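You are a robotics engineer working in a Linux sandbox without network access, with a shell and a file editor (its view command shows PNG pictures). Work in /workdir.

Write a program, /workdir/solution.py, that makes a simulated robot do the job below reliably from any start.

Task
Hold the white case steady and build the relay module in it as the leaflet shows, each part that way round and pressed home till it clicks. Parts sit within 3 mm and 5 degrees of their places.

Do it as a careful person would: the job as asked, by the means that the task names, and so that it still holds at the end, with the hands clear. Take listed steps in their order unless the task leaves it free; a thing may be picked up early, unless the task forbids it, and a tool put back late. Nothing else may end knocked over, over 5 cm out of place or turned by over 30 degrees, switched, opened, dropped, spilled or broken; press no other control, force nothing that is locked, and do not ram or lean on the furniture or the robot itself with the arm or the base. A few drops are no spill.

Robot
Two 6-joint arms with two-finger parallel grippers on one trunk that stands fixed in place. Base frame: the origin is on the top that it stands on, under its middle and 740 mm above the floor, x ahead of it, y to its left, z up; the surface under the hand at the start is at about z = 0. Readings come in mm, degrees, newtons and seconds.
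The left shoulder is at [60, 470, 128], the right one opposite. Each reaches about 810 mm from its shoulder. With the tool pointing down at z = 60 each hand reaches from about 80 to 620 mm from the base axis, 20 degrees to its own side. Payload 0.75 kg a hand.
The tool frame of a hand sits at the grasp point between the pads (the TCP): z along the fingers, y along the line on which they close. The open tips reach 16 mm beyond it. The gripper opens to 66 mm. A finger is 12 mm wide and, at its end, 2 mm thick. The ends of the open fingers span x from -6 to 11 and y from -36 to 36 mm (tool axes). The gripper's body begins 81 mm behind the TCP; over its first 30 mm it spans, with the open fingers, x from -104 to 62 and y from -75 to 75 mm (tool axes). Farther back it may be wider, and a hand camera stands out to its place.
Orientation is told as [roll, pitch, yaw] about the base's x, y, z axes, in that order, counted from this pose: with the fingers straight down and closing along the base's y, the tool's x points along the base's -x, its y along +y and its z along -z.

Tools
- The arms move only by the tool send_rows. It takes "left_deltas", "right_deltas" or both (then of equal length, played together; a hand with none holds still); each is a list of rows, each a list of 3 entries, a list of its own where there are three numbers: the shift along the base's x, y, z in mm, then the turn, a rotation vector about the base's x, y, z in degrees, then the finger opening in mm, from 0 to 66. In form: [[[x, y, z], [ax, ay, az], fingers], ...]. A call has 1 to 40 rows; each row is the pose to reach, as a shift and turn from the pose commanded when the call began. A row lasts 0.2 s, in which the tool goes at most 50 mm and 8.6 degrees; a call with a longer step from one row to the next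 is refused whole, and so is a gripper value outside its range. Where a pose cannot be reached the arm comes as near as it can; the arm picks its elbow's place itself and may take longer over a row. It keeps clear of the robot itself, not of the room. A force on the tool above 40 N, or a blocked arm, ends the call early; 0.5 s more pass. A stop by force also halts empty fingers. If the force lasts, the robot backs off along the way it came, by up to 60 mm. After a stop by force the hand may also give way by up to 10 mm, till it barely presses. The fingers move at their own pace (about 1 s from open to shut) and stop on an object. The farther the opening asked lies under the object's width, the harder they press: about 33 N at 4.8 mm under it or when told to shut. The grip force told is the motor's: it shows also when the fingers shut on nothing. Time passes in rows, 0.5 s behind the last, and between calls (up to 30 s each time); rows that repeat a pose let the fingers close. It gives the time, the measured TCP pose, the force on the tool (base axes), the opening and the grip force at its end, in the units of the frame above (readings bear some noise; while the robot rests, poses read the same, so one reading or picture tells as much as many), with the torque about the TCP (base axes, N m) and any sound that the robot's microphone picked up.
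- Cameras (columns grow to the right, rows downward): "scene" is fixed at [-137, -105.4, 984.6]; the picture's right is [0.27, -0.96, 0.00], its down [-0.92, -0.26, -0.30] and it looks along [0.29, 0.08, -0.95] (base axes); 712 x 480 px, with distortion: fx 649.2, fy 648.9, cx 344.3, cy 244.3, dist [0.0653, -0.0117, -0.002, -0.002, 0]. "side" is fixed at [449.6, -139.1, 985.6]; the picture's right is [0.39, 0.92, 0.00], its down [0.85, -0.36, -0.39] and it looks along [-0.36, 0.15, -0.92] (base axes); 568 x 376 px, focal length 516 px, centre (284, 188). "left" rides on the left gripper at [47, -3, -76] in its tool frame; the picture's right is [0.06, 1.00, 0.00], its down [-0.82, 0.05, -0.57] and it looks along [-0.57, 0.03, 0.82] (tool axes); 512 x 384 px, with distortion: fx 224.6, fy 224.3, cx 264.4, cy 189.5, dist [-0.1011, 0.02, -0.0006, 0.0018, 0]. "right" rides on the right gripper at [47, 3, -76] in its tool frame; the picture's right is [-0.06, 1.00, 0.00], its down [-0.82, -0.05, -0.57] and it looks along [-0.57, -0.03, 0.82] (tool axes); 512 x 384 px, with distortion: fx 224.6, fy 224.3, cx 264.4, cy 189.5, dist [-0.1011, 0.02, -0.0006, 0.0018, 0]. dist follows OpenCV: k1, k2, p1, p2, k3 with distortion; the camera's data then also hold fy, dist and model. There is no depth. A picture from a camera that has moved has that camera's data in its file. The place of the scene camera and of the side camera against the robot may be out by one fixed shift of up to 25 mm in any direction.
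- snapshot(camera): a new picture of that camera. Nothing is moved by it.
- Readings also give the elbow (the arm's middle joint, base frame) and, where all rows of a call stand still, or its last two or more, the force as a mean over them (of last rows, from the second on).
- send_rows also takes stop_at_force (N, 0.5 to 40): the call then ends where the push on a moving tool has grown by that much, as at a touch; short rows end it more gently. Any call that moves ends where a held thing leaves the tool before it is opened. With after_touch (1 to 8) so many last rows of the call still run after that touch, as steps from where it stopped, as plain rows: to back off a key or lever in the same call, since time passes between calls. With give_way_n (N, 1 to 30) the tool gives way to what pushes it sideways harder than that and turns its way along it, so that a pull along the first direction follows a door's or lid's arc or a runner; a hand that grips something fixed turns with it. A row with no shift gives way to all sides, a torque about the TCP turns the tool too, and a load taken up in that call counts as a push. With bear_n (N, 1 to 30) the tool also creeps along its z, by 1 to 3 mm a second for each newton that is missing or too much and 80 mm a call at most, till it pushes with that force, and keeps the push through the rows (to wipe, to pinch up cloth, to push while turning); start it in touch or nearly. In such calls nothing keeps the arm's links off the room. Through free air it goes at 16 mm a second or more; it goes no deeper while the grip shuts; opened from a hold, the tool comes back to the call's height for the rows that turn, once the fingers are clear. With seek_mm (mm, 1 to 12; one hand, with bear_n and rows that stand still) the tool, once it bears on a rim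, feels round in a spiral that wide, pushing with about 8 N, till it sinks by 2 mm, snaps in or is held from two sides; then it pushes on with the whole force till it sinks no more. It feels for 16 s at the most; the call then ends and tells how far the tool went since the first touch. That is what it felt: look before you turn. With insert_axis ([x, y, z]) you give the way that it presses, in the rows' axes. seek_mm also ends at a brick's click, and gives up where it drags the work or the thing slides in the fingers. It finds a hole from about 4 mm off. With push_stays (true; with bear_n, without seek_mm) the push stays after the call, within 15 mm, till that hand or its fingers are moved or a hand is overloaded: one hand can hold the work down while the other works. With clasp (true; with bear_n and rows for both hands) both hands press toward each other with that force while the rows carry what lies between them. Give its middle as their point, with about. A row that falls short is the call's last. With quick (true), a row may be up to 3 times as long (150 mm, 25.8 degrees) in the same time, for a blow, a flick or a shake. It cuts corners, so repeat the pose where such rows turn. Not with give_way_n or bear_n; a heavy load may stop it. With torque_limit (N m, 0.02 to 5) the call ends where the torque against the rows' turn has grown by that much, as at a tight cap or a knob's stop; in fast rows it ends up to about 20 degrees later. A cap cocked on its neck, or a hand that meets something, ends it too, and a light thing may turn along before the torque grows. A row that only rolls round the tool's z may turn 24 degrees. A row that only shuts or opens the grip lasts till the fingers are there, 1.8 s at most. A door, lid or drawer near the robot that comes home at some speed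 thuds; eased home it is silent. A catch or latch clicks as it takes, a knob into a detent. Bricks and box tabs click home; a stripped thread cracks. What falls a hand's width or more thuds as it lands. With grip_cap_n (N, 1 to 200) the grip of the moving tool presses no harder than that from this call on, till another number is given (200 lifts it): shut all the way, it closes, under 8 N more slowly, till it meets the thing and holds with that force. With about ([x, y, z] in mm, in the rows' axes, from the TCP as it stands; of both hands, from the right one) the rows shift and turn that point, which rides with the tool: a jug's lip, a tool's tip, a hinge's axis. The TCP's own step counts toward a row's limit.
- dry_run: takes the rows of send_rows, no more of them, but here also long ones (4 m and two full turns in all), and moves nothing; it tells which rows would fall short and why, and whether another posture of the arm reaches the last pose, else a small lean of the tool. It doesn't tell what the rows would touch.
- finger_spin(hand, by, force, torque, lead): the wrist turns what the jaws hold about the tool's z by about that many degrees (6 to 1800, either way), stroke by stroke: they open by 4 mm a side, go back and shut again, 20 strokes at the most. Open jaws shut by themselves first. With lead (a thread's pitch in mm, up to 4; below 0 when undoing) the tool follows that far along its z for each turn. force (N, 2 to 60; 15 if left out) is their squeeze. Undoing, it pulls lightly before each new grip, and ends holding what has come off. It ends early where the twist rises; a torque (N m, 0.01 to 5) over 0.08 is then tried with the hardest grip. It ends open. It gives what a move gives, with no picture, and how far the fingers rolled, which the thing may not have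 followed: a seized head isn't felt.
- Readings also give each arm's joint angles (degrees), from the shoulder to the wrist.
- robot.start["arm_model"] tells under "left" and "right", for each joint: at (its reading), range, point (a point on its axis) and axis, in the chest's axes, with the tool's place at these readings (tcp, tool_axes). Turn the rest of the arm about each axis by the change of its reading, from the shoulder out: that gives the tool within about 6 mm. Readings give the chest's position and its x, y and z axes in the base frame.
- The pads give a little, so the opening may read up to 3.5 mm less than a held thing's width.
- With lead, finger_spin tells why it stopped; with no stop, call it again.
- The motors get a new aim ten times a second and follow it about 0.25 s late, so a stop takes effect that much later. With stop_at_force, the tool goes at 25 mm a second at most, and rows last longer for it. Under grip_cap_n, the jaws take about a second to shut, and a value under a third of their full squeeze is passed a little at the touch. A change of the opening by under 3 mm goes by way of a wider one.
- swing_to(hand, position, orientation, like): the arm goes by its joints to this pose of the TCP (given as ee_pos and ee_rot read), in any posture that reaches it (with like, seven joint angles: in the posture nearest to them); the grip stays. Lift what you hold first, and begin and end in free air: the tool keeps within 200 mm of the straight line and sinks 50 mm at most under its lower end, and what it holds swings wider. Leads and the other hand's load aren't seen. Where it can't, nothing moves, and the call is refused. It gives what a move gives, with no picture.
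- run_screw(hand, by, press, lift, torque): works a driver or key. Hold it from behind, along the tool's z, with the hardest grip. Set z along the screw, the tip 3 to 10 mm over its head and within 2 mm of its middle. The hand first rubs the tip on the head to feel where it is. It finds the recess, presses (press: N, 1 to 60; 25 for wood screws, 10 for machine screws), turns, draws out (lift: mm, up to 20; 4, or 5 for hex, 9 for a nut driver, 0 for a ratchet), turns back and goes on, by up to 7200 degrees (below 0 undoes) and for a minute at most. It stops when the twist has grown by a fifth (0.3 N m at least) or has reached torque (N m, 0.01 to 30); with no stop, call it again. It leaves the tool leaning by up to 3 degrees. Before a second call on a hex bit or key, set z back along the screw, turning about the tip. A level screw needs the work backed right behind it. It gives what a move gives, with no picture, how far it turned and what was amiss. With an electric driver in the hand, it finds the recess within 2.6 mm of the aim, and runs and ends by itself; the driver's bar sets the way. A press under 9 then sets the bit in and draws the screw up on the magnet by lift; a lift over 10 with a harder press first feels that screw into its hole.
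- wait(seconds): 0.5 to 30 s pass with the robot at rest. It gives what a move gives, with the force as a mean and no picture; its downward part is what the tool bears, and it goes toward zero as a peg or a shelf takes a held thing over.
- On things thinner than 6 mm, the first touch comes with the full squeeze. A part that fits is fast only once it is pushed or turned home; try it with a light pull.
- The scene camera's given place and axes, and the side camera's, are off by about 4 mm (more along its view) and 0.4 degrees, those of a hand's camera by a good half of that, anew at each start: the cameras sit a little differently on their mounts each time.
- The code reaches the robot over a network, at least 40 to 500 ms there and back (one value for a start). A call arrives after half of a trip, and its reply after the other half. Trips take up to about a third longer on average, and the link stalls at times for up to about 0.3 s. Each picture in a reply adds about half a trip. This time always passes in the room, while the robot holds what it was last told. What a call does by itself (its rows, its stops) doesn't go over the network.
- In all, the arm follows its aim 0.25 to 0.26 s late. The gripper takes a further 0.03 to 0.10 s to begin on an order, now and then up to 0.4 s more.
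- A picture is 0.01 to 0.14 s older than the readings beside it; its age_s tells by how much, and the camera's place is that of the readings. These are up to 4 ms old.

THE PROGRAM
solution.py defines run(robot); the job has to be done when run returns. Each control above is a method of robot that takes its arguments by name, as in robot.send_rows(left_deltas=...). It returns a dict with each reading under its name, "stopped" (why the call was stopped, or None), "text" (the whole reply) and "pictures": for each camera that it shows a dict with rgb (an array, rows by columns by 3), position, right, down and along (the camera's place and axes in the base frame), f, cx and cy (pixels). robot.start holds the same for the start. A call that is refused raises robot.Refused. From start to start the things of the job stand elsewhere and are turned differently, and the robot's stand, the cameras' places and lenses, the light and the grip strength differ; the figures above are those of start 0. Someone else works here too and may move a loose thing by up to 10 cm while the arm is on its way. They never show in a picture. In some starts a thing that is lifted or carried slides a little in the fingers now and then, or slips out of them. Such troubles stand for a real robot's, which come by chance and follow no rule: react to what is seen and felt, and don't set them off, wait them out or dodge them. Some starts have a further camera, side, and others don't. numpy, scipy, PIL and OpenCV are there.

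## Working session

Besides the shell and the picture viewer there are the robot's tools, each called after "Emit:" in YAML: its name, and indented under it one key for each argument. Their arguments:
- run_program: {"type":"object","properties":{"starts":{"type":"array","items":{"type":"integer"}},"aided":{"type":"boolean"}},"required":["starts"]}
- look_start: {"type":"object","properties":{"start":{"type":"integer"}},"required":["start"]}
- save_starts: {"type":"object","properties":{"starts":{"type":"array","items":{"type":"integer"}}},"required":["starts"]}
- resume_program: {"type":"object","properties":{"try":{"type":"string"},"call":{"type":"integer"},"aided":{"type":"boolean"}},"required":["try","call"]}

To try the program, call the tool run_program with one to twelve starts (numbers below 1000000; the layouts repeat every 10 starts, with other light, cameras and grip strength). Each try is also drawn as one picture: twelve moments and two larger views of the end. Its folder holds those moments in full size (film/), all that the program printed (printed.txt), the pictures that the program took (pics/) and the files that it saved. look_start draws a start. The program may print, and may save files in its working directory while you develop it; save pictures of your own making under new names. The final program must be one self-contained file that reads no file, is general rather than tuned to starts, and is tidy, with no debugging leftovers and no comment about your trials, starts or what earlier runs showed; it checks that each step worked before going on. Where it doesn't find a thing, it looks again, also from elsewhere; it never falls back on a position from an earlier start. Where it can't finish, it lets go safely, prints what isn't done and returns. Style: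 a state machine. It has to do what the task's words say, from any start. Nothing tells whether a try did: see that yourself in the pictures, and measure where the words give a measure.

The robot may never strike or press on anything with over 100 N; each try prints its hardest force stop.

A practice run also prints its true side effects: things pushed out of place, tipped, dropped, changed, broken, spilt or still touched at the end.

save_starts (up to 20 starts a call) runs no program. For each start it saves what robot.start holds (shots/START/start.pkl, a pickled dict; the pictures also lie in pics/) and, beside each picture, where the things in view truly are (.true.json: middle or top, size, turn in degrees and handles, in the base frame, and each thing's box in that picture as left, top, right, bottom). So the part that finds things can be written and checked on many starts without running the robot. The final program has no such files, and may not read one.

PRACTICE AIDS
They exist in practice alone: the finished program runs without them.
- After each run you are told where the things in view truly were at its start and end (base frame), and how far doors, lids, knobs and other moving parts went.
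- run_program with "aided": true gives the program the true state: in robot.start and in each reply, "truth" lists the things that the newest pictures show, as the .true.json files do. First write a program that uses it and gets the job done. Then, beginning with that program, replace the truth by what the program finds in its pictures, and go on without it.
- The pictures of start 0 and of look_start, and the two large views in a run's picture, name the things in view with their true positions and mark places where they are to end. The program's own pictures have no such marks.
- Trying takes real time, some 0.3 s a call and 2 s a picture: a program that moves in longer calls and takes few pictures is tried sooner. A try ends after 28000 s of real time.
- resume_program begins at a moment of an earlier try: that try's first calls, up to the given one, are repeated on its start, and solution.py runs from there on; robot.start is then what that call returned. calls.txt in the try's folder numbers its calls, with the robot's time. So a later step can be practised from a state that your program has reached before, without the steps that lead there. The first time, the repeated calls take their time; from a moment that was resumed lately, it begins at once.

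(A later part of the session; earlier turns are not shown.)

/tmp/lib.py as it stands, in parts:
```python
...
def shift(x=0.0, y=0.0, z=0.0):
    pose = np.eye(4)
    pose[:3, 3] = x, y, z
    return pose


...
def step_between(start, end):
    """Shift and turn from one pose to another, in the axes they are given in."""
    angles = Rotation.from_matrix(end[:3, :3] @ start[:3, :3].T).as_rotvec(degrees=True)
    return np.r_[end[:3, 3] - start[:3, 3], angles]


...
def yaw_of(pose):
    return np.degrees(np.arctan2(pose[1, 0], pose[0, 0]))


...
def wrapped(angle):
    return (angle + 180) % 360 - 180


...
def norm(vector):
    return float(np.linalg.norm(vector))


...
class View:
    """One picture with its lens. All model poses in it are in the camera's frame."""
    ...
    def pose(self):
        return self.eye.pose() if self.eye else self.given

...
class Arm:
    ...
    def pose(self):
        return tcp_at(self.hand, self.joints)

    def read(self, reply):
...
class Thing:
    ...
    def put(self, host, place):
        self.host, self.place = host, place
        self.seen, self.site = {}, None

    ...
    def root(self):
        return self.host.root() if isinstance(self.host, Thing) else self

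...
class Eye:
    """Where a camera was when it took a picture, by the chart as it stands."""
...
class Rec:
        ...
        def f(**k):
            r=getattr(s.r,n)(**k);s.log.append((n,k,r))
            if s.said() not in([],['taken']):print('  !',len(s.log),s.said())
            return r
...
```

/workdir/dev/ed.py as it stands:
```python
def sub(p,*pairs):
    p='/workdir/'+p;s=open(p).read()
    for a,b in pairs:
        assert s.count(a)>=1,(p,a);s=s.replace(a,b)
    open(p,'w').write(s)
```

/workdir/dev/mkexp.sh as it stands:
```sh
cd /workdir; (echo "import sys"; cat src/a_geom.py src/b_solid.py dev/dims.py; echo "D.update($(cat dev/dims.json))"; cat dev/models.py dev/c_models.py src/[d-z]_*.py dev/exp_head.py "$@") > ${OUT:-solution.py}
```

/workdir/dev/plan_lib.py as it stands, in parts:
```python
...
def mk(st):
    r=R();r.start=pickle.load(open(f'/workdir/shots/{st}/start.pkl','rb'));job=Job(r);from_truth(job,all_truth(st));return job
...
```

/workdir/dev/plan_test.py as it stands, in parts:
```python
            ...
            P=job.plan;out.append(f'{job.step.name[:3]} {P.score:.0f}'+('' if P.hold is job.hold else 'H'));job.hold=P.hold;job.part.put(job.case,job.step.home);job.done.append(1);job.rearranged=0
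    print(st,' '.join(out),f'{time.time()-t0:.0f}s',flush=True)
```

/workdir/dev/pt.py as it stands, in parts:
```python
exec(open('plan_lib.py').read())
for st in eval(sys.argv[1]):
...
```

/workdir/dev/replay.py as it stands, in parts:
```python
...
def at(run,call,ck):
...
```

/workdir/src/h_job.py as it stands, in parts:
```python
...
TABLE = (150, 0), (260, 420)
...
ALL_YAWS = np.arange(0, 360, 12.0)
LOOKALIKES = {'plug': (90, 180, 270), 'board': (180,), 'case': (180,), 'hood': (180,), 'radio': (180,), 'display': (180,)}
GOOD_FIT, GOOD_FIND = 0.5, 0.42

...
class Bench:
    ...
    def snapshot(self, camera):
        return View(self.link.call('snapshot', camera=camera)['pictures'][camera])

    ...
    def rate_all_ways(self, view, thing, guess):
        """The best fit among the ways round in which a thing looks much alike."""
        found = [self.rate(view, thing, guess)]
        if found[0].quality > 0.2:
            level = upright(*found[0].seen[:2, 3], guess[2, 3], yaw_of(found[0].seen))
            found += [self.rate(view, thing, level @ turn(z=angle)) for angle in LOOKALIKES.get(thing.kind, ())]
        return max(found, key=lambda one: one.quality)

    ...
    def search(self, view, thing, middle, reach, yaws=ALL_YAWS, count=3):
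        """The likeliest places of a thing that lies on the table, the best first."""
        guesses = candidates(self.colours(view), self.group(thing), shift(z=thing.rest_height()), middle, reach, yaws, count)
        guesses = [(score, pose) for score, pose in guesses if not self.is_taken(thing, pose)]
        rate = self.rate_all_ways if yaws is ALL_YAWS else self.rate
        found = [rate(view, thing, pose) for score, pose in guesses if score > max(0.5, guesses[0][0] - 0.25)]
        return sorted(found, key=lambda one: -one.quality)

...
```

```bash
cd /workdir/dev; python - <<'E'
from ed import sub
sub('src/h_job.py',("LOOKALIKES = {'plug': (90, 180, 270), 'board': (180,), 'case': (180,), 'hood': (180,), 'radio': (180,), 'display': (180,)}\n","LOOKALIKES = {'plug': (90, 180, 270), 'orange': (), 'blue': (), 'converter': (), 'fuse': ()}\n"),
("LOOKALIKES.get(thing.kind, ())","LOOKALIKES.get(thing.kind, (180,))"))
E
OUT=/tmp/lib.py sh mkexp.sh; cat > /tmp/x.py <<'E'
exec(open('replay.py').read())
VERBOSE=0
for run,ck,calls in(('027_start26',8,(20,22,26)),('027_start28',8,(20,22)),('027_start22',8,(20,22,24))):
  for c in calls:
    job,v=at(run,c,(run,ck))
    if v is None:continue
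    t0=time.time();pt=(v.eye.arm.pose@shift(-15,0,150))[:2,3]
    F=job.search(v,job.plugs[0],pt,130,count=5)
    print(run,c,v.eye.source,pt,[(round(float(f.quality),2),*f.seen[:2,3].round().tolist(),round(yaw_of(f.seen))) for f in F],f'{time.time()-t0:.1f}s')
E
python - < /tmp/x.py; cat > /tmp/y.py <<'E'
exec(open('plan_lib.py').read())
VERBOSE=0
class Rc:log=[];notes=[]
REC=Rc()
for st in eval(sys.argv[1]):
    job=mk(st);T={n:t.pose() for n,t in job.things.items() if t.root().place is not None};r=job.link.robot
    for t in job.things.values():
        if not t.host:t.put(None,None)
    for cam in('scene','side'):
        if cam not in r.start['pictures']:continue
        v=View(r.start['pictures'][cam]);v.eye=Eye(job.chart,cam,v.given);o=[];t0=time.time()
        for k in('tray','case','board','hood'):
            F=job.search(v,job.things[k],*TABLE,count=4)
            o.append(k+(f' {F[0].quality:.2f} {norm(step_between(T[k],F[0].seen)[:2]):.0f} {wrapped(yaw_of(T[k])-yaw_of(F[0].seen)):.0f}' if F else ' -'))
        F=job.search(v,job.plugs[0],*TABLE,count=7)
        o.append(' '.join(f"{f.quality:.2f}:{min(norm((T[p.name]-f.seen)[:2,3]) for p in job.plugs if p.name in T):.0f}" for f in F))
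        print(st,cam,' | '.join(o),f'{time.time()-t0:.0f}s',flush=True)
E
cp /tmp/y.py st2.py; (timeout 450 python st2.py "range(0,10)" > /tmp/p1.txt 2>&1 &  timeout 450 python st2.py "range(10,20)" > /tmp/p2.txt 2>&1; wait); cat /tmp/p1.txt /tmp/p2.txt
```

```text
027_start26 20 right [ -48.7 -240.5] [(0.82, -35.0, -248.0, 79), (0.79, 13.0, -304.0, 80), (0.74, 50.0, -232.0, -59), (0.56, 13.0, -304.0, 90), (0.32, -33.0, -250.0, -132)] 1.9s
027_start26 22 right [  85.6 -125.8] [(0.78, 95.0, -132.0, -94), (0.42, 95.0, -132.0, 103)] 1.3s
027_start26 26 right [ 201.2 -148.7] [(0.85, 94.0, -130.0, -97), (0.73, 93.0, -129.0, -103)] 1.3s
027_start28 20 right [ -16.5 -110.7] [(0.85, 62.0, -164.0, -127), (0.8, -23.0, -111.0, -64), (0.79, 64.0, -164.0, -132)] 1.4s
027_start28 22 right [   7.1 -205.5] [(0.81, 64.0, -164.0, -125), (0.81, -24.0, -109.0, -63), (0.78, 3.0, -208.0, 79), (0.42, -22.0, -110.0, -117), (0.27, -10.0, -276.0, -139)] 1.7s
027_start22 20 right [ 107.2 -146.9] [(0.79, 106.0, -141.0, -125), (0.64, 67.0, -197.0, 105), (0.35, 39.0, -136.0, 174), (0.32, 103.0, -140.0, 111)] 1.6s
027_start22 22 right [  36.4 -140.8] [(0.82, 62.0, -201.0, 97), (0.81, 61.0, -201.0, 95), (0.79, 101.0, -144.0, -123), (0.77, 33.0, -138.0, -123), (0.36, 101.0, -144.0, -3)] 1.8s
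027_start22 24 right [  57.2 -265.3] [(0.83, 57.0, -261.0, 50), (0.79, 71.0, -199.0, 100), (0.5, 113.0, -137.0, -108), (0.46, 112.0, -138.0, 114), (0.46, 38.0, -132.0, 91)] 1.8s
0 scene tray 0.82 17 0 | case 0.60 18 0 | board 0.70 19 0 | hood 0.60 19 0 | 0.74:15 0.73:14 0.67:15 0.50:16 0.43:354 21s
0 side tray 0.73 17 0 | case 0.66 16 0 | board 0.65 16 -0 | hood 0.00 572 11 | 0.79:17 0.76:16 0.74:16 0.68:17 0.36:348 19s
1 scene tray 0.80 26 -0 | case 0.19 22 -157 | board 0.65 28 -1 | hood 0.70 28 -0 | 0.76:27 0.73:26 0.70:25 0.66:26 0.36:345 20s
1 side tray 0.77 22 -1 | case 0.76 26 -0 | board 0.56 28 -1 | hood 0.29 320 -154 | 0.85:25 0.83:25 0.76:20 0.72:23 0.62:26 0.00:26 17s
2 scene tray 0.75 15 -1 | case 0.82 17 -1 | board 0.11 96 176 | hood 0.48 17 0 | 0.81:16 0.77:16 0.59:16 0.54:12 0.49:18 0.43:15 18s
2 side tray 0.74 19 -0 | case 0.70 9 -0 | board 0.33 12 0 | hood 0.24 287 -164 | 0.84:14 0.78:12 0.76:10 0.73:13 0.60:12 0.51:457 19s
3 scene tray 0.77 23 0 | case 0.69 21 -0 | board 0.61 20 0 | hood 0.61 25 -0 | 0.68:22 0.63:21 0.56:288 0.50:25 0.49:273 0.48:274 21s
3 side tray 0.70 14 1 | case 0.81 13 -0 | board 0.10 223 -42 | hood 0.70 13 -2 | 0.79:13 0.77:13 0.70:15 0.68:15 0.67:10 0.59:13 0.55:16 17s
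4 scene tray 0.78 10 0 | case 0.68 7 0 | board 0.73 10 -0 | hood 0.18 225 -12 | 0.75:8 0.67:10 0.59:10 0.49:12 20s
4 side tray 0.79 12 0 | case 0.70 9 0 | board 0.07 221 62 | hood 0.46 333 -55 | 0.80:10 0.71:11 0.64:11 0.62:14 0.44:386 0.38:4 20s
5 scene tray 0.81 21 -0 | case 0.66 22 -0 | board 0.72 20 -0 | hood 0.71 21 0 | 0.77:19 0.67:20 0.56:21 0.40:21 0.38:391 0.17:377 22s
5 side tray 0.72 15 0 | case 0.75 15 0 | board 0.57 16 -1 | hood 0.49 16 -14 | 0.78:15 0.75:14 0.64:15 0.55:16 0.53:11 0.51:14 0.43:515 18s
6 scene tray 0.82 9 1 | case 0.62 8 0 | board 0.68 11 0 | hood 0.66 11 1 | 0.79:9 0.74:10 0.61:11 0.51:7 0.38:316 20s
6 side tray 0.77 16 -0 | case 0.73 6 -0 | board 0.13 202 -161 | hood 0.33 264 -70 | 0.81:12 0.77:12 0.77:11 0.68:12 0.51:16 17s
7 scene tray 0.79 19 -0 | case 0.65 19 0 | board 0.76 21 0 | hood 0.66 18 -0 | 0.75:20 0.72:19 0.66:20 0.60:19 0.38:263 18s
7 side tray 0.75 22 -0 | case 0.78 18 0 | board 0.54 19 1 | hood 0.36 36 -20 | 0.84:21 0.80:16 0.73:25 0.71:21 0.64:24 0.62:21 0.60:21 18s
8 scene tray 0.49 29 -0 | case 0.74 21 -0 | board 0.11 321 -15 | hood 0.24 320 -84 | 0.82:21 0.81:28 0.81:26 0.78:23 0.76:25 0.68:30 0.54:29 19s
8 side tray 0.78 20 -0 | case 0.67 21 0 | board 0.59 19 -0 | hood 0.60 19 0 | 0.72:21 0.65:20 0.60:19 0.57:19 0.41:414 0.38:380 17s
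9 scene tray 0.77 26 0 | case 0.63 26 -0 | board 0.72 25 -0 | hood 0.55 25 -0 | 0.74:27 0.60:27 0.55:28 0.51:26 17s
9 side tray 0.72 21 -0 | case 0.72 43 1 | board 0.11 208 130 | hood 0.27 405 -166 | 0.78:39 0.76:33 0.67:34 0.67:28 0.62:26 0.57:33 0.48:31 18s
10 scene tray 0.81 20 -0 | case 0.63 19 -0 | board 0.68 17 -0 | hood 0.66 19 0 | 0.76:18 0.69:18 0.54:20 0.50:380 0.45:21 24s
10 side tray 0.75 16 -0 | case 0.74 23 -0 | board 0.11 274 161 | hood 0.38 31 -26 | 0.84:17 0.75:17 0.69:19 0.62:18 0.61:16 18s
11 scene tray 0.79 13 -0 | case 0.66 14 -1 | board 0.65 9 -1 | hood 0.57 12 -0 | 0.73:12 0.73:13 0.70:10 0.62:11 0.36:356 19s
11 side tray 0.75 17 -0 | case 0.30 56 44 | board 0.09 247 54 | hood 0.68 24 -0 | 0.78:20 0.73:15 0.71:18 0.66:17 0.61:16 0.60:24 0.56:20 18s
12 scene tray 0.79 14 0 | case 0.67 14 -0 | board 0.72 17 -0 | hood 0.49 637 -159 | 0.71:17 0.70:17 0.58:17 0.55:14 0.40:369 0.27:391 20s
12 side tray 0.70 16 -1 | case 0.76 19 -1 | board 0.09 297 -153 | hood 0.40 41 115 | 0.80:17 0.70:17 0.67:18 0.66:17 0.63:15 0.59:21 0.43:531 21s
13 scene tray 0.79 14 0 | case 0.71 13 -0 | board 0.61 14 -0 | hood 0.69 15 -0 | 0.74:14 0.63:15 0.48:269 0.43:19 0.30:25 17s
13 side tray 0.66 20 1 | case 0.71 7 1 | board 0.12 267 -38 | hood 0.41 11 37 | 0.76:11 0.75:7 0.71:6 0.68:13 0.61:18 0.57:14 0.43:18 17s
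14 scene tray 0.76 18 0 | case 0.62 17 0 | board 0.71 15 0 | hood 0.31 14 1 | 0.74:18 0.74:19 0.71:17 0.67:18 0.40:350 20s
14 side tray 0.76 11 -0 | case 0.71 19 1 | board 0.15 319 -122 | hood 0.36 9 1 | 0.79:14 0.64:13 0.62:15 0.58:14 0.52:15 0.51:395 0.50:392 22s
15 scene tray 0.76 18 -0 | case 0.17 24 -162 | board 0.49 22 0 | hood 0.57 21 -1 | 0.73:20 0.71:19 0.53:19 0.52:388 0.51:18 0.44:372 21s
15 side tray 0.74 20 0 | case 0.79 12 0 | board 0.55 9 0 | hood 0.70 9 -0 | 0.82:15 0.82:15 0.79:15 0.70:15 0.67:17 0.42:510 0.00:501 20s
16 scene tray 0.82 16 1 | case 0.63 15 0 | board 0.73 17 -0 | hood 0.83 17 0 | 0.73:14 0.73:16 0.70:15 0.48:17 0.32:336 16s
16 side tray 0.72 13 -0 | case 0.83 9 -1 | board 0.72 12 -1 | hood 0.36 111 -170 | 0.84:13 0.79:12 0.79:11 0.78:14 0.74:10 0.63:13 19s
17 scene tray 0.84 15 -0 | case 0.66 17 0 | board 0.57 20 1 | hood 0.61 16 -0 | 0.78:16 0.78:17 0.77:15 0.46:17 15s
17 side tray 0.76 15 -0 | case 0.72 8 0 | board 0.16 223 21 | hood 0.32 14 -2 | 0.80:12 0.78:13 0.73:14 0.66:12 0.59:11 0.46:11 0.37:388 20s
18 scene tray 0.80 15 -0 | case 0.23 273 -13 | board 0.66 17 -0 | hood 0.42 14 1 | 0.45:405 0.42:372 0.00:13 0.00:14 0.00:13 0.00:14 19s
18 side tray 0.48 26 -0 | case 0.71 29 0 | board 0.12 54 -18 | hood 0.17 126 6 | 0.86:26 0.86:25 0.84:24 0.84:24 0.82:26 0.71:25 16s
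19 scene tray 0.83 25 0 | case 0.66 24 -0 | board 0.67 22 0 | hood 0.25 31 8 | 0.77:23 0.77:23 0.74:24 0.53:24 19s
19 side tray 0.70 21 1 | case 0.69 35 1 | board 0.45 53 180 | hood 0.32 372 -28 | 0.86:24 0.81:25 0.80:26 0.77:21 0.68:22 0.66:27 0.61:29 16s
```

```bash
cd /workdir; ls; wc -l src/*.py dev/*.py | tail -60
```

```text
dev
old
pics
runs
shots
solution.py
src
start0
v
    77 src/a_geom.py
   107 src/b_solid.py
   198 src/d_view.py
   138 src/d_wsearch.py
   234 src/e_kin.py
   239 src/f_arm.py
   157 src/g_things.py
   106 src/g_world.py
   274 src/h_job.py
   164 src/i_plan.py
   187 src/j_work.py
   174 src/k_job.py
    26 dev/aimfit.py
     3 dev/c_models.py
    48 dev/dimfit.py
    19 dev/dims.py
    50 dev/e1.py
    12 dev/e2.py
    49 dev/e3.py
    16 dev/e4.py
    29 dev/e5.py
    19 dev/e6.py
    25 dev/e7.py
    32 dev/e8.py
    13 dev/e9.py
   180 dev/e_arm_old.py
     5 dev/ed.py
    96 dev/exp_head.py
    13 dev/fit_fingers.py
    28 dev/items.py
    16 dev/jerr.py
    16 dev/jl.py
    29 dev/kin0.py
    14 dev/lag.py
    13 dev/ld.py
    20 dev/leads.py
    22 dev/lib0.py
    64 dev/models.py
    15 dev/mont.py
    24 dev/plan_lib.py
    11 dev/plan_test.py
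    13 dev/plot.py
    39 dev/probe_fit.py
    13 dev/pt.py
    27 dev/replay.py
    24 dev/search_test.py
    16 dev/sh.py
    17 dev/st2.py
    10 dev/stats.py
     4 dev/t.py
    20 dev/vz.py
  3145 total
```

```bash
cd /workdir; cat src/k_job.py
```

```text
# ----------------------------------------------------------------------------
# The job, as a state machine.
# ----------------------------------------------------------------------------

State = Enum('State', 'SURVEY FIND CHOOSE MAKE_ROOM RELAY HOLD PICK BRACE ALIGN PRESS RELEASE RECOVER FINISH END')
TRIES_A_STEP = 7


class Job(Worker):
    """Each state is a method that does its work, checks it, and returns the next state."""

    def __init__(self, robot):
        super().__init__(robot)
        self.state, self.done, self.plan = State.SURVEY, [], Plan()
        self.tries, self.trouble, self.rearranged = 0, None, 0

    def run(self):
        while self.state is not State.END:
            try:
                self.state = getattr(self, 'on_' + self.state.name.lower())()
            except Trouble as trouble:
                print(f'{self.state.name}: {trouble}')
                self.tries, self.trouble = self.tries + 1, trouble
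                giving_up = self.state is State.FINISH and self.tries > TRIES_A_STEP + 3
                self.state = State.END if giving_up else State.FINISH if self.tries > TRIES_A_STEP else State.RECOVER
        missing = [step.name for step in STEPS[len(self.done):]]
        print('Not done: ' + ', '.join(missing) if missing else 'The module is built.')

    @property
    def step(self):
        return STEPS[len(self.done)]

    @property
    def part(self):
        return self.plan.take.thing

    def has_clicked(self):
        return self.link.clicks > self.clicks_before

    def clear_hands(self):
        self.free_case()
        for arm in self.arms.values():
            self.rest(arm)

    def on_survey(self):
        for arm in self.arms.values():
            self.rest(arm)
            self.calibrate(arm)
        self.find_leaflet(self.overviews())
        return State.FIND

    def on_find(self):
        """Finds whatever has no known place."""
        self.clear_hands()
        views = self.overviews()
        for kind in dict.fromkeys(thing.kind for thing in self.lost()):
            self.find([thing for thing in self.lost() if thing.kind == kind], views)
        board, rails = self.things['board'], self.things['rails']
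        if rails.place is None:
            rails.put(None, above(board.pose(), -board.rest_height()))
        return State.CHOOSE

    def on_choose(self):
        if len(self.done) == len(STEPS):
            return State.FINISH
        if self.lost():
            return State.FIND
        if self.berth is None:
            self.berth = self.case.pose().copy()
        step, held = self.step, self.load(self.arms[self.step.hand])
        parts = [held] if held else [plug for plug in self.plugs if not plug.host] if step.is_sideways else [self.things[step.name]]
        self.plan = self.best_plan(step, parts)
        if self.plan.score < ENOUGH and self.rearranged < 3:
            self.rearranged += 1
            room = paired(self.takes(step), self.holds(step)).score
            if room < ENOUGH:
                self.target = self.roomier_place(step, room)
                if self.target[1]:
                    return State.MAKE_ROOM
            if not parts[0].host and room > 2 * self.plan.score:
                self.target = self.handier_place(step, parts[0], self.plan.score)
                if self.target[1]:
                    return State.RELAY
        if not self.plan.take:
            raise Trouble(f'there is no room to put the {step.name} in')
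        return State.HOLD

    def on_make_room(self):
        place, hold = self.target
        self.clear_hands()
        self.hold_case(hold)
        self.slide_case(place)
        return State.CHOOSE

    def on_relay(self):
        place, take = self.target
        self.clear_hands()
        self.pick(take)
        self.lay(take.thing, place)
        return State.CHOOSE

    def on_hold(self):
        step, hold = self.step, self.plan.hold
        if hold is not self.hold:
            self.free_case()
            self.rest(self.arms[hold.hand if step.is_sideways else step.hand])
            if not step.is_sideways:
                self.hold_case(hold)
        return State.PICK

    def on_pick(self):
        if not isinstance(self.part.host, Arm):
            if self.step.hides_case:
                self.preview(self.step, self.plan.take.grasp)
            self.pick(self.plan.take)
        self.clicks_before = self.link.clicks
        return State.BRACE if self.step.is_sideways else State.ALIGN

    def on_brace(self):
        self.rest(self.part.host)
        self.brace_case(self.step, self.plan.hold)
        return State.ALIGN

    def on_align(self):
        self.line_up(self.step, self.part)
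        return State.PRESS

    def on_press(self):
        step, part = self.step, self.part
        (self.press_sideways if step.is_sideways else self.press_down)(step, part, self.has_clicked)
        self.keep_in_sight(step, part)
        if not self.has_clicked() or self.offset(step, part)[0] > 4.5:
            self.back_off(step, part)
            raise Trouble(f'the {part.name} did not click home')
        return State.RELEASE

    def on_release(self):
        step, part, arm = self.step, self.part, self.part.host
        part.put(self.case, step.home)
        self.done.append(step.name)
        self.tries = self.rearranged = 0
        self.let_go(arm, GRIPS[step.kind])
        view = self.look(arm)
        self.track(view, self.case, NEAR)
        self.measure(view, part, CLOSE)
        return State.CHOOSE

    def on_recover(self):
        """Takes stock after a trouble: what is still held, and what has to be looked for."""
        for arm in self.arms.values():
            load = self.load(arm)
            if load and not GRIPS[load.kind].is_met_by(arm.gap):
                load.put(None, None)
            if arm is not self.holder:
                arm.relax()
                if not self.load(arm):
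                    arm.grip(min(arm.gap + 14, OPEN))
                arm.rise(min(STANDOFF, 130 - arm.pose[2, 3]))
        if self.hold and not self.hold.grip.is_met_by(self.holder.gap):
            self.free_case()
        thing = getattr(self.trouble, 'thing', None)
        if isinstance(self.trouble, Missing) and not isinstance(thing.host, Arm):
            thing.root().put(None, None)
        if thing is self.case and not self.hold:
            self.berth = None
        return State.CHOOSE

    def on_finish(self):
        self.clear_hands()
        return State.END


def run(robot):
    Job(robot).run()
```

```bash
cd /workdir; cat src/j_work.py
```

```text
# ----------------------------------------------------------------------------
# The handwork: taking hold, lining up, pressing home and letting go.
# ----------------------------------------------------------------------------


def squared(place, planned):
    """A place in the hand, as the pads correct it: centred between them, and flat on both."""
    x, _, z, _, pitch, _ = to_twist(inverse(PAD) @ place @ inverse(planned) @ PAD)
    return PAD @ shift(x, 0, z) @ turn(y=pitch) @ inverse(PAD) @ planned


class Worker(Planner):
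    def sight(self, arm, thing, pose):
        """Goes to where the hand sees a thing that it is about to touch, and makes sure that it still lies there."""
        root, planned = thing.root(), thing.pose()
        self.go(arm, viewpoint(pose), OPEN)
        self.spot(self.look(arm), root)
        if norm(step_between(planned, thing.pose())) > 15:
            raise Moved(root)

    def grasp(self, option):
        """Shuts the fingers on a thing, by sight."""
        arm, thing, grip, grasp = self.arms[option.hand], option.thing, option.grip, option.grasp
        self.sight(arm, thing, thing.pose() @ grasp)
        height = thing.shape.high[2] - grip.tips_z + 7
        arm.slide(above(thing.pose(arm) @ grasp, height), grip.opening)
        view = self.look(arm)
        self.track(view, thing.root(), NEAR)
        if thing.host:
            self.track(view, thing, STEADY)
        arm.settle(above(thing.pose(arm) @ grasp, height), 1.5, tries=2)
        arm.slide(above(thing.pose(arm) @ grasp, 1.0), speed=8)
        arm.settle(thing.pose(arm) @ grasp, 0.8, tries=3)
        arm.check(arm.grip(0))
        if not grip.is_met_by(arm.gap):
            self.let_go(arm, grip)
            raise Missing(thing)

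    def let_go(self, arm, grip):
        arm.relax()
        arm.grip(grip.opening)
        arm.rise(STANDOFF)

    def home_in(self, arm, goal, tolerance):
        """Brings the empty hand to a pose in the case's frame, by sight."""
        for _ in range(4):
            self.track(self.look(arm), self.case, NEAR)
            if norm(step_between(arm.pose @ PAD, self.case.pose(arm) @ goal @ PAD)[:3]) < tolerance:
                return
            arm.settle(self.case.pose(arm) @ goal, 0.6 * tolerance, tries=2)

    def hold_case(self, hold):
        self.grasp(hold)
        self.hold = hold

    def brace_case(self, step, brace):
        """Sets the shut fingers against the wall of the case."""
        arm, beside = self.arms[brace.hand], shift(*step.axis * 3) @ brace.grasp
        self.sight(arm, self.case, self.case.pose() @ beside)
        arm.grip(0)
        self.hold = brace
        for goal, tolerance in ((beside @ shift(z=-20), 2.5), (beside, 1.2)):
            arm.slide(self.case.pose(arm) @ goal, speed=8)
            self.home_in(arm, goal, tolerance)
        arm.slide(self.case.pose(arm) @ shift(*-step.axis) @ brace.grasp, speed=3, free=False)

    def free_case(self):
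        hold, self.hold = self.hold, None
        if hold and hold.grip is BRACE:
            arm = self.arms[hold.hand]
            arm.slide(arm.pose @ shift(z=-20), speed=8)
            arm.slide(viewpoint(arm.pose @ shift(z=20)))
        elif hold:
            self.let_go(self.arms[hold.hand], hold.grip)

    def slide_case(self, place):
        """Draws the held case over the table."""
        arm, grasp = self.arms[self.hold.hand], inverse(self.case.pose()) @ self.holder.pose
        goal = place @ grasp
        arm.slide(goal, speed=4, free=False)
        for _ in range(3):
            arm.aim_at(stepped(arm.aim, 0.7 * step_between(arm.pose, goal) * [1, 1, 0, 0, 0, 1]), speed=3, rest=1, free=False)
        reached = arm.pose @ inverse(grasp)
        self.case.put(None, upright(*reached[:2, 3], 0, yaw_of(reached)))
        self.free_case()
        self.spot(self.look(arm), self.case)

    def pick(self, take):
        arm, part = self.arms[take.hand], take.thing
        self.grasp(take)
        part.put(arm, squared(inverse(arm.pose) @ part.pose(arm), inverse(take.grasp)))
        arm.slide(above(arm.pose, 12), speed=5)
        arm.rise(STANDOFF - 12)
        self.watch(self.look(arm), part, JUST_TAKEN)

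    def lay(self, part, place):
        """Sets a held part down on the table."""
        arm = part.host
        self.go(arm, above(place @ inverse(part.place), STANDOFF))
        self.watch(self.look(arm), part)
        arm.slide(above(place @ inverse(part.place), 8))
        arm.settle(above(place @ inverse(part.place), 8), 1.5, tries=2)
        arm.slide(above(place @ inverse(part.place), -3), speed=3, free=False)
        part.put(None, place)
        self.let_go(arm, GRIPS[part.kind])

    def aligned(self, step, part, gap):
        """The tool's pose with the held part so far short of its home."""
        return self.case.pose(part.host) @ step.short_of_home(gap) @ inverse(part.place)

    def offset(self, step, part):
        """Where the held part is from its home: along the way in, across it, and turned."""
        error = step_between(step.home, inverse(self.case.pose(part.host)) @ part.pose())
        along = error[:3] @ step.axis
        return -along, error[:3] - along * step.axis, error[3:]

    def push_axis(self, step):
        return self.case.pose(self.arms[step.hand])[:3, :3] @ step.axis

    def preview(self, step, grasp):
        """Sights the case with the empty hand, from where it will hold a part that hides it."""
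        arm, before = self.arms[step.hand], step.short_of_home(step.depth + 3) @ grasp
        self.go(arm, above(self.case.pose() @ before, 40), OPEN)
        self.spot(self.look(arm), self.case)
        arm.slide(above(self.case.pose(arm) @ before, 12))
        self.track(self.look(arm), self.case, NEAR)

    def keep_in_sight(self, step, part):
        """Follows the held part, and the case as far as the part leaves it in sight."""
        view = self.look(part.host)
        self.watch(view, part)
        if not step.hides_case:
            return self.track(view, self.case, STEADY)
        found = self.measure(view, self.case, STEADY)
        if found.count > 60 and found.support > GOOD_FIT:
            self.note(view, self.case, found, charted=False)

    def line_up(self, step, part):
        arm = part.host
        self.go(arm, above(self.aligned(step, part, step.depth + 8), 35))
        view = self.look(arm)
        self.watch(view, part)
        if not step.hides_case:
            self.spot(view, self.case)
        arm.slide(self.aligned(step, part, step.depth + 8), speed=10)
        for tolerance in (0.7, 0.7, 0.7, 0.9, 1.2, 1.6):
            self.keep_in_sight(step, part)
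            gap, across, turned = self.offset(step, part)
            if gap < step.depth + 4.5 and norm(across) < tolerance and norm(turned) < 1.5 * tolerance:
                return
            arm.settle(self.aligned(step, part, step.depth + 3), 0.5, self.push_axis(step), tries=3)
        raise Trouble(f'the {part.name} would not line up')

    def press_down(self, step, part, has_clicked):
        """Presses a part that is lined up; where it sits on a rim, the hand feels round for the way in."""
        arm, axis = part.host, self.push_axis(step)
        arm.slide(self.aligned(step, part, 1.0), speed=3, free=False)
        for force in (7, 14, 22):
            if has_clicked() or (force > 7 and self.offset(step, part)[0] > step.depth - 2):
                break
            arm.check(arm.aim_at(arm.aim_to_push(self.aligned(step, part, 0), force * axis), speed=4, rest=1, free=False))
        if not has_clicked():
            arm.play([arm.aim] * 3, free=False, bear_n=18, seek_mm=4, insert_axis=axis.tolist())

    def press_sideways(self, step, part, has_clicked):
        """Pushes a plug in while the other hand pushes back as hard."""
        arm, holder = part.host, self.holder
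        stand, tip = holder.joints, apply(holder.pose, [3, 0, 14])
        line = unit(self.push_axis(step) + unit((tip - part.pose()[:3, 3]) * [1, 1, 0]))
        arm.slide(self.aligned(step, part, 5.0), speed=3, free=False)
        for force in (2, 3.5, 5, 6.5, 8):
            self.keep_in_sight(step, part)
            gap, across, turned = self.offset(step, part)
            if has_clicked() or norm(across) > 4 or norm(turned) > 6 or norm(apply(holder.pose, [3, 0, 14]) - tip) > 12:
                break
            self.link.ramp({arm: arm.aim_to_push(self.aligned(step, part, max(gap - 2, 0)), force * line),
                            holder: holder.aim_to_bear(stand, force * (line - 0.4 * DOWN), tip)})
        self.link.ramp({arm: arm.aim_for(arm.pose), holder: holder.aim_for(holder.pose)})

    def back_off(self, step, part):
        """Draws a part that has not gone home out again."""
        arm = part.host
        gap = self.offset(step, part)[0]
        if gap < step.depth + 8:
            goal = shift(*self.push_axis(step) * (gap - step.depth - 8)) @ arm.pose
            arm.slide(goal, speed=4, free=False)
            arm.settle(goal, 2.0, tries=3)
```

```bash
cd /workdir; cat src/h_job.py
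```

```text
# ----------------------------------------------------------------------------
# The bench: what is where, how the arms get about, and how things are found.
# ----------------------------------------------------------------------------

OTHER = {'left': 'right', 'right': 'left'}
REST_POSES = {'left': pointing((230, 290, 230), -45), 'right': pointing((230, -290, 230), 45)}
LOOKOUT_HEIGHT = 150.0
SCAN = [(x, y) for x in (190, 60, -60, 300) for y in (0, -150, 170, -300, 310)]
TABLE = (150, 0), (260, 420)
WIDE = ([4, 4, 6, 2.5, 2.5, 2], 22)
NEAR = ([3, 3, 3, 1.5, 1.5, 1.5], 14)
STEADY = ([1.5, 1.5, 1.5, 0.2, 0.2, 0.5], 9)
CLOSE = ([1.2, 1.2, 1.2, 0.7, 0.7, 0.7], 7)
JUST_TAKEN = ([0.6, 0.3, 0.8, 0.3, 0.6, 0.3], 6)
HELD_STILL = ([0.15, 0.1, 0.15, 0.1, 0.2, 0.1], 4)
HELD_LOOSE = ([3, 0.2, 5, 0.3, 6, 0.3], 22)
ALL_YAWS = np.arange(0, 360, 12.0)
LOOKALIKES = {'plug': (90, 180, 270), 'orange': (), 'blue': (), 'converter': (), 'fuse': ()}
GOOD_FIT, GOOD_FIND = 0.5, 0.42


class Missing(Trouble):
    """A thing is not where it should be."""

    def __init__(self, thing):
        super().__init__(f'the {thing.name} is not where it was')
        self.thing = thing


class Moved(Trouble):
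    """A thing was found near where it should be."""

    def __init__(self, thing):
        super().__init__(f'the {thing.name} has moved')
        self.thing = thing


def above(pose, height):
    return shift(z=height) @ pose


class Bench:
    def __init__(self, robot):
        self.link = Link(robot)
        self.arms = self.link.arms
        self.chart = Chart(self.arms)
        self.things = {kind: Thing(kind, kind) for kind in ('tray', 'case', 'board', 'hood', 'leaflet', 'rails')}
        self.case, self.tray = self.things['case'], self.things['tray']
        for name, (x, y) in TRAY_PLACES.items():
            self.things[name] = Thing(name, name.split()[0], shift(x, y, 5), self.tray)
        self.plugs = [Thing(f'plug {k + 1}', 'plug') for k in range(4)]
        self.things.update({plug.name: plug for plug in self.plugs})
        self.hold = self.berth = None

    @property
    def holder(self):
        return self.hold and self.arms[self.hold.hand]

    def lost(self):
        return [thing for thing in self.things.values() if thing.place is None and thing.kind not in ('leaflet', 'rails')]

    def known(self):
        return [thing for thing in self.things.values() if thing.root().place is not None]

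    def load(self, arm):
        return next((thing for thing in self.things.values() if thing.host is arm), None)

    def group(self, thing):
        """The shapes of a thing and of all that sits in it, with their places in its frame."""
        return [(thing.shape, np.eye(4))] + [(part.shape, part.place) for part in self.things.values() if part.host is thing]

    # -- getting about ---------------------------------------------------------

    def load_balls(self, arm):
        return self.load(arm).balls() if self.load(arm) else NO_BALLS

    def boxes(self, without=()):
        return [box for thing in self.known() if thing not in without and not isinstance(thing.host, Arm)
                for box in thing.boxes()]

    def room(self, arm, opening=None):
        other = self.arms[OTHER[arm.hand]]
        others = arm_balls(other.hand, other.joints, np.r_[hand_balls(other.gap), self.load_balls(other)])
        return Room(arm.hand, hand_balls(max(arm.gap, opening or 0)), self.boxes(), others + [0, 0, 0, ARM_GAP],
                    self.load_balls(arm))

    def go(self, arm, pose, opening=None):
        """Takes the hand to a pose in free air."""
        goal = reachable(arm.hand, pose)
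        path = None if goal is None else self.room(arm, opening).route(arm.joints, goal)
        if path is None:
            raise Trouble(f'no free way for the {arm.hand} arm')
        arm.travel(path, opening)

    def rest(self, arm):
        if norm(step_between(arm.pose, REST_POSES[arm.hand])) > 30:
            self.go(arm, REST_POSES[arm.hand], None if self.load(arm) else OPEN)

    def lookout(self, arm, point, height=LOOKOUT_HEIGHT):
        """A roomy pose, near the arm's posture, from which its camera sees a point on the table."""
        room, best = self.room(arm, OPEN), (-np.inf, None)
        for yaw, pitch in itertools.product(range(-180, 180, 20), (10, -10, -25)):
            pose = pointing((*point, 10), yaw, pitch) @ shift(15, 0, -height)
            joints = reachable(arm.hand, pose)
            if joints is not None and joints[4] > 20:
                gap = room.clearance(joints)[0]
                score = min(gap, 50) - 0.1 * abs(joints[5]) - 0.03 * norm(joints - arm.joints) + 0.3 * pitch
                best = max(best, (score if gap > 20 else -np.inf, pose), key=lambda pair: pair[0])
        return best[1]

    # -- looking ---------------------------------------------------------------

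    def snapshot(self, camera):
        return View(self.link.call('snapshot', camera=camera)['pictures'][camera])

    def overviews(self):
        """A new view from each fixed camera."""
        views = {camera: self.snapshot(camera) for camera in self.link.fixed_cameras}
        for camera, view in views.items():
            view.eye = Eye(self.chart, camera, view.given)
        return list(views.values())

    def look(self, arm):
        view = self.snapshot(arm.hand)
        view.eye = Eye(self.chart, arm.hand, view.given, arm)
        view.fingers = [(shape, inverse(arm.mount)) for shape in finger_shapes(arm.gap)]
        return view

    def calibrate(self, arm):
        """Finds how the hand's camera sits against the open fingers."""
        view = self.snapshot(arm.hand)
        arm.given_mount = inverse(arm.read_pose) @ view.given
        tips, roots = finger_shapes(arm.gap)
        guess = inverse(arm.given_mount)
        found = fit(view, [(tips, np.eye(4))], guess, [2, 2, 3, 0.25, 0.25, 0.25], [(roots, guess)],
                    pivot=arm.given_mount, reach=14)
        arm.mount = inverse(found.pose) if found.support > 0.7 else arm.given_mount
        return found.support > 0.7

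    def measure(self, view, thing, level, guess=None):
        """Fits a thing near where it is expected."""
        camera, arm, (doubt, reach) = inverse(view.pose), view.eye.arm, level
        others = [(other.shape, camera @ other.pose(arm)) for other in self.known()
                  if thing not in (other, other.host) and other.shape and other.kind != 'leaflet']
        guess = camera @ (thing.pose(arm) if guess is None else guess)
        pivot = inverse(thing.place) @ PAD if isinstance(thing.host, Arm) else None
        found = fit(view, self.group(thing), guess, doubt, others, pivot, camera[:3, 2], reach)
        if reach > 10 and pivot is None:
            found = fit(view, self.group(thing), found.pose, CLOSE[0], others, up=camera[:3, 2], reach=CLOSE[1])
        found.seen = view.pose @ found.pose
        return found

    def colours(self, view):
        if view.colours is None:
            loads = [(load.shape, inverse(view.pose) @ load.pose()) for load in map(self.load, self.arms.values()) if load]
            balls = [arm_balls(arm.hand, arm.joints, hand_balls(arm.gap))
                     for arm in self.arms.values() if arm is not view.eye.arm]
            view.colours = Colours(view, loads, np.concatenate([POST_BALLS, *balls]))
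        return view.colours

    def rate(self, view, thing, guess):
        """Fits a thing near a guess, and tells how well edges and colours bear that out."""
        found = self.measure(view, thing, WIDE, guess)
        pattern = pattern_of(self.group(thing), inverse(found.pose)[:3, 3], -thing.rest_height(), 400)
        found.quality = min(found.support, 1.2) * self.colours(view).scores(pattern, found.pose)[0]
        return found

    def rate_all_ways(self, view, thing, guess):
        """The best fit among the ways round in which a thing looks much alike."""
        found = [self.rate(view, thing, guess)]
        if found[0].quality > 0.2:
            level = upright(*found[0].seen[:2, 3], guess[2, 3], yaw_of(found[0].seen))
            found += [self.rate(view, thing, level @ turn(z=angle)) for angle in LOOKALIKES.get(thing.kind, (180,))]
        return max(found, key=lambda one: one.quality)

    def is_taken(self, thing, pose):
        """Whether another thing is known to lie there."""
        centre = np.r_[apply(pose, thing.shape.middle), 0.0]
        boxes = [box for other in self.known() if other.root() is not thing and other.kind != 'rails'
                 and not isinstance(other.host, Arm) for box in other.boxes()]
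        return box_gaps(centre[None], boxes)[0] < 6

    def search(self, view, thing, middle, reach, yaws=ALL_YAWS, count=3):
        """The likeliest places of a thing that lies on the table, the best first."""
        guesses = candidates(self.colours(view), self.group(thing), shift(z=thing.rest_height()), middle, reach, yaws, count)
        guesses = [(score, pose) for score, pose in guesses if not self.is_taken(thing, pose)]
        rate = self.rate_all_ways if yaws is ALL_YAWS else self.rate
        found = [rate(view, thing, pose) for score, pose in guesses if score > max(0.5, guesses[0][0] - 0.25)]
        return sorted(found, key=lambda one: -one.quality)

    def note(self, view, thing, found, charted=True):
        """Takes a fit for true."""
        arm = view.eye.arm
        if isinstance(thing.host, Arm):
            thing.place = arm.mount @ found.pose
        elif thing.host:
            thing.place = inverse(thing.host.pose(arm)) @ view.pose @ found.pose
        else:
            sighting = Sighting(view, found.pose)
            if charted:
                self.chart.add(thing, sighting)
            if arm:
                thing.seen[arm] = sighting

    def track(self, view, thing, level):
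        """Follows a thing that should be very near where it was last seen."""
        found = self.measure(view, thing, level)
        if found.support < GOOD_FIT and level is not WIDE:
            found = self.measure(view, thing, WIDE)
        if found.support < GOOD_FIT:
            raise Missing(thing)
        self.note(view, thing, found, charted=False)

    def watch(self, view, part, level=HELD_STILL):
        """Follows a held part, which can only slide and tip between the pads; tells whether it did."""
        found, slid = self.measure(view, part, level), False
        if found.support < 0.55:
            loose = self.measure(view, part, HELD_LOOSE)
            slid = loose.support > max(found.support + 0.2, GOOD_FIT)
            found = loose if slid else found
        if slid or level is not HELD_STILL:
            self.note(view, part, found)
        return slid

    def spot(self, view, thing):
        """Finds a thing again that should lie about where it was."""
        found = [(self.rate_all_ways if thing.kind == 'plug' else self.rate)(view, thing, thing.pose())]
        if found[0].quality < 0.62:
            found += self.search(view, thing, thing.pose()[:2, 3], 40, yaw_of(thing.pose()) + np.arange(-24, 25, 8), 2)
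        best = max(found, key=lambda one: one.quality)
        if best.quality < (0.6 if best.support > 0.65 else 1) * GOOD_FIND:
            raise Missing(thing)
        self.note(view, thing, best)

    def look_round(self, things, point):
        """Looks round a point with the nearer free hand, for things of one kind."""
        for hand in sorted(HANDS, key=lambda hand: norm(shoulder(hand)[:2] - point)):
            arm = self.arms[hand]
            pose = None if arm is self.holder or self.load(arm) else self.lookout(arm, point)
            if pose is not None:
                self.go(arm, pose, OPEN)
                view, things = self.look(arm), list(things)
                for found in self.search(view, things[0], point, 130, count=1 + len(things)):
                    if things and found.quality > GOOD_FIND and not self.is_taken(things[0], found.seen):
                        self.note(view, things.pop(0), found)
                return

    def find(self, things, views):
        """Finds things of one kind by a hand's camera: where the fixed cameras suggest, else all over the table."""
        hints = [(found, view) for view in views for found in self.search(view, things[0], *TABLE, count=3 + len(things))]
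        hints = sorted((hint for hint in hints if hint[0].quality > 0.25), key=lambda hint: -hint[0].quality)
        tried = []
        for point in [found.seen[:2, 3] for found, _ in hints] + [np.array(point, float) for point in SCAN]:
            left = [thing for thing in things if thing.place is None]
            if left and all(norm(point - other) > 35 for other in tried + [t.place[:2, 3] for t in things if t not in left]):
                tried.append(point)
                self.look_round(left, point)
        for thing, view in itertools.product(things, views):
            if thing.place is None:
                raise Trouble(f'the {thing.name} is nowhere to be seen')
            for found in [found for found, source in hints if source is view]:
                error = step_between(thing.pose(), view.pose @ found.pose)
                if found.quality > GOOD_FIND and norm(error[:2]) < 20 + norm(thing.shape.high) / 2 and norm(error[3:]) < 15:
                    self.chart.confirm(thing, Sighting(view, found.pose))
                    break

    def find_leaflet(self, views):
        leaflet = self.things['leaflet']
        found = [(found, view) for view in views
                 for found in self.search(view, leaflet, (450, 0), (170, 220), np.arange(-132, -47, 6.0))]
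        best, view = max(found, key=lambda pair: pair[0].quality, default=(None, None))
        if best and best.quality > GOOD_FIND:
            self.note(view, leaflet, best)
        return leaflet.place is not None
```

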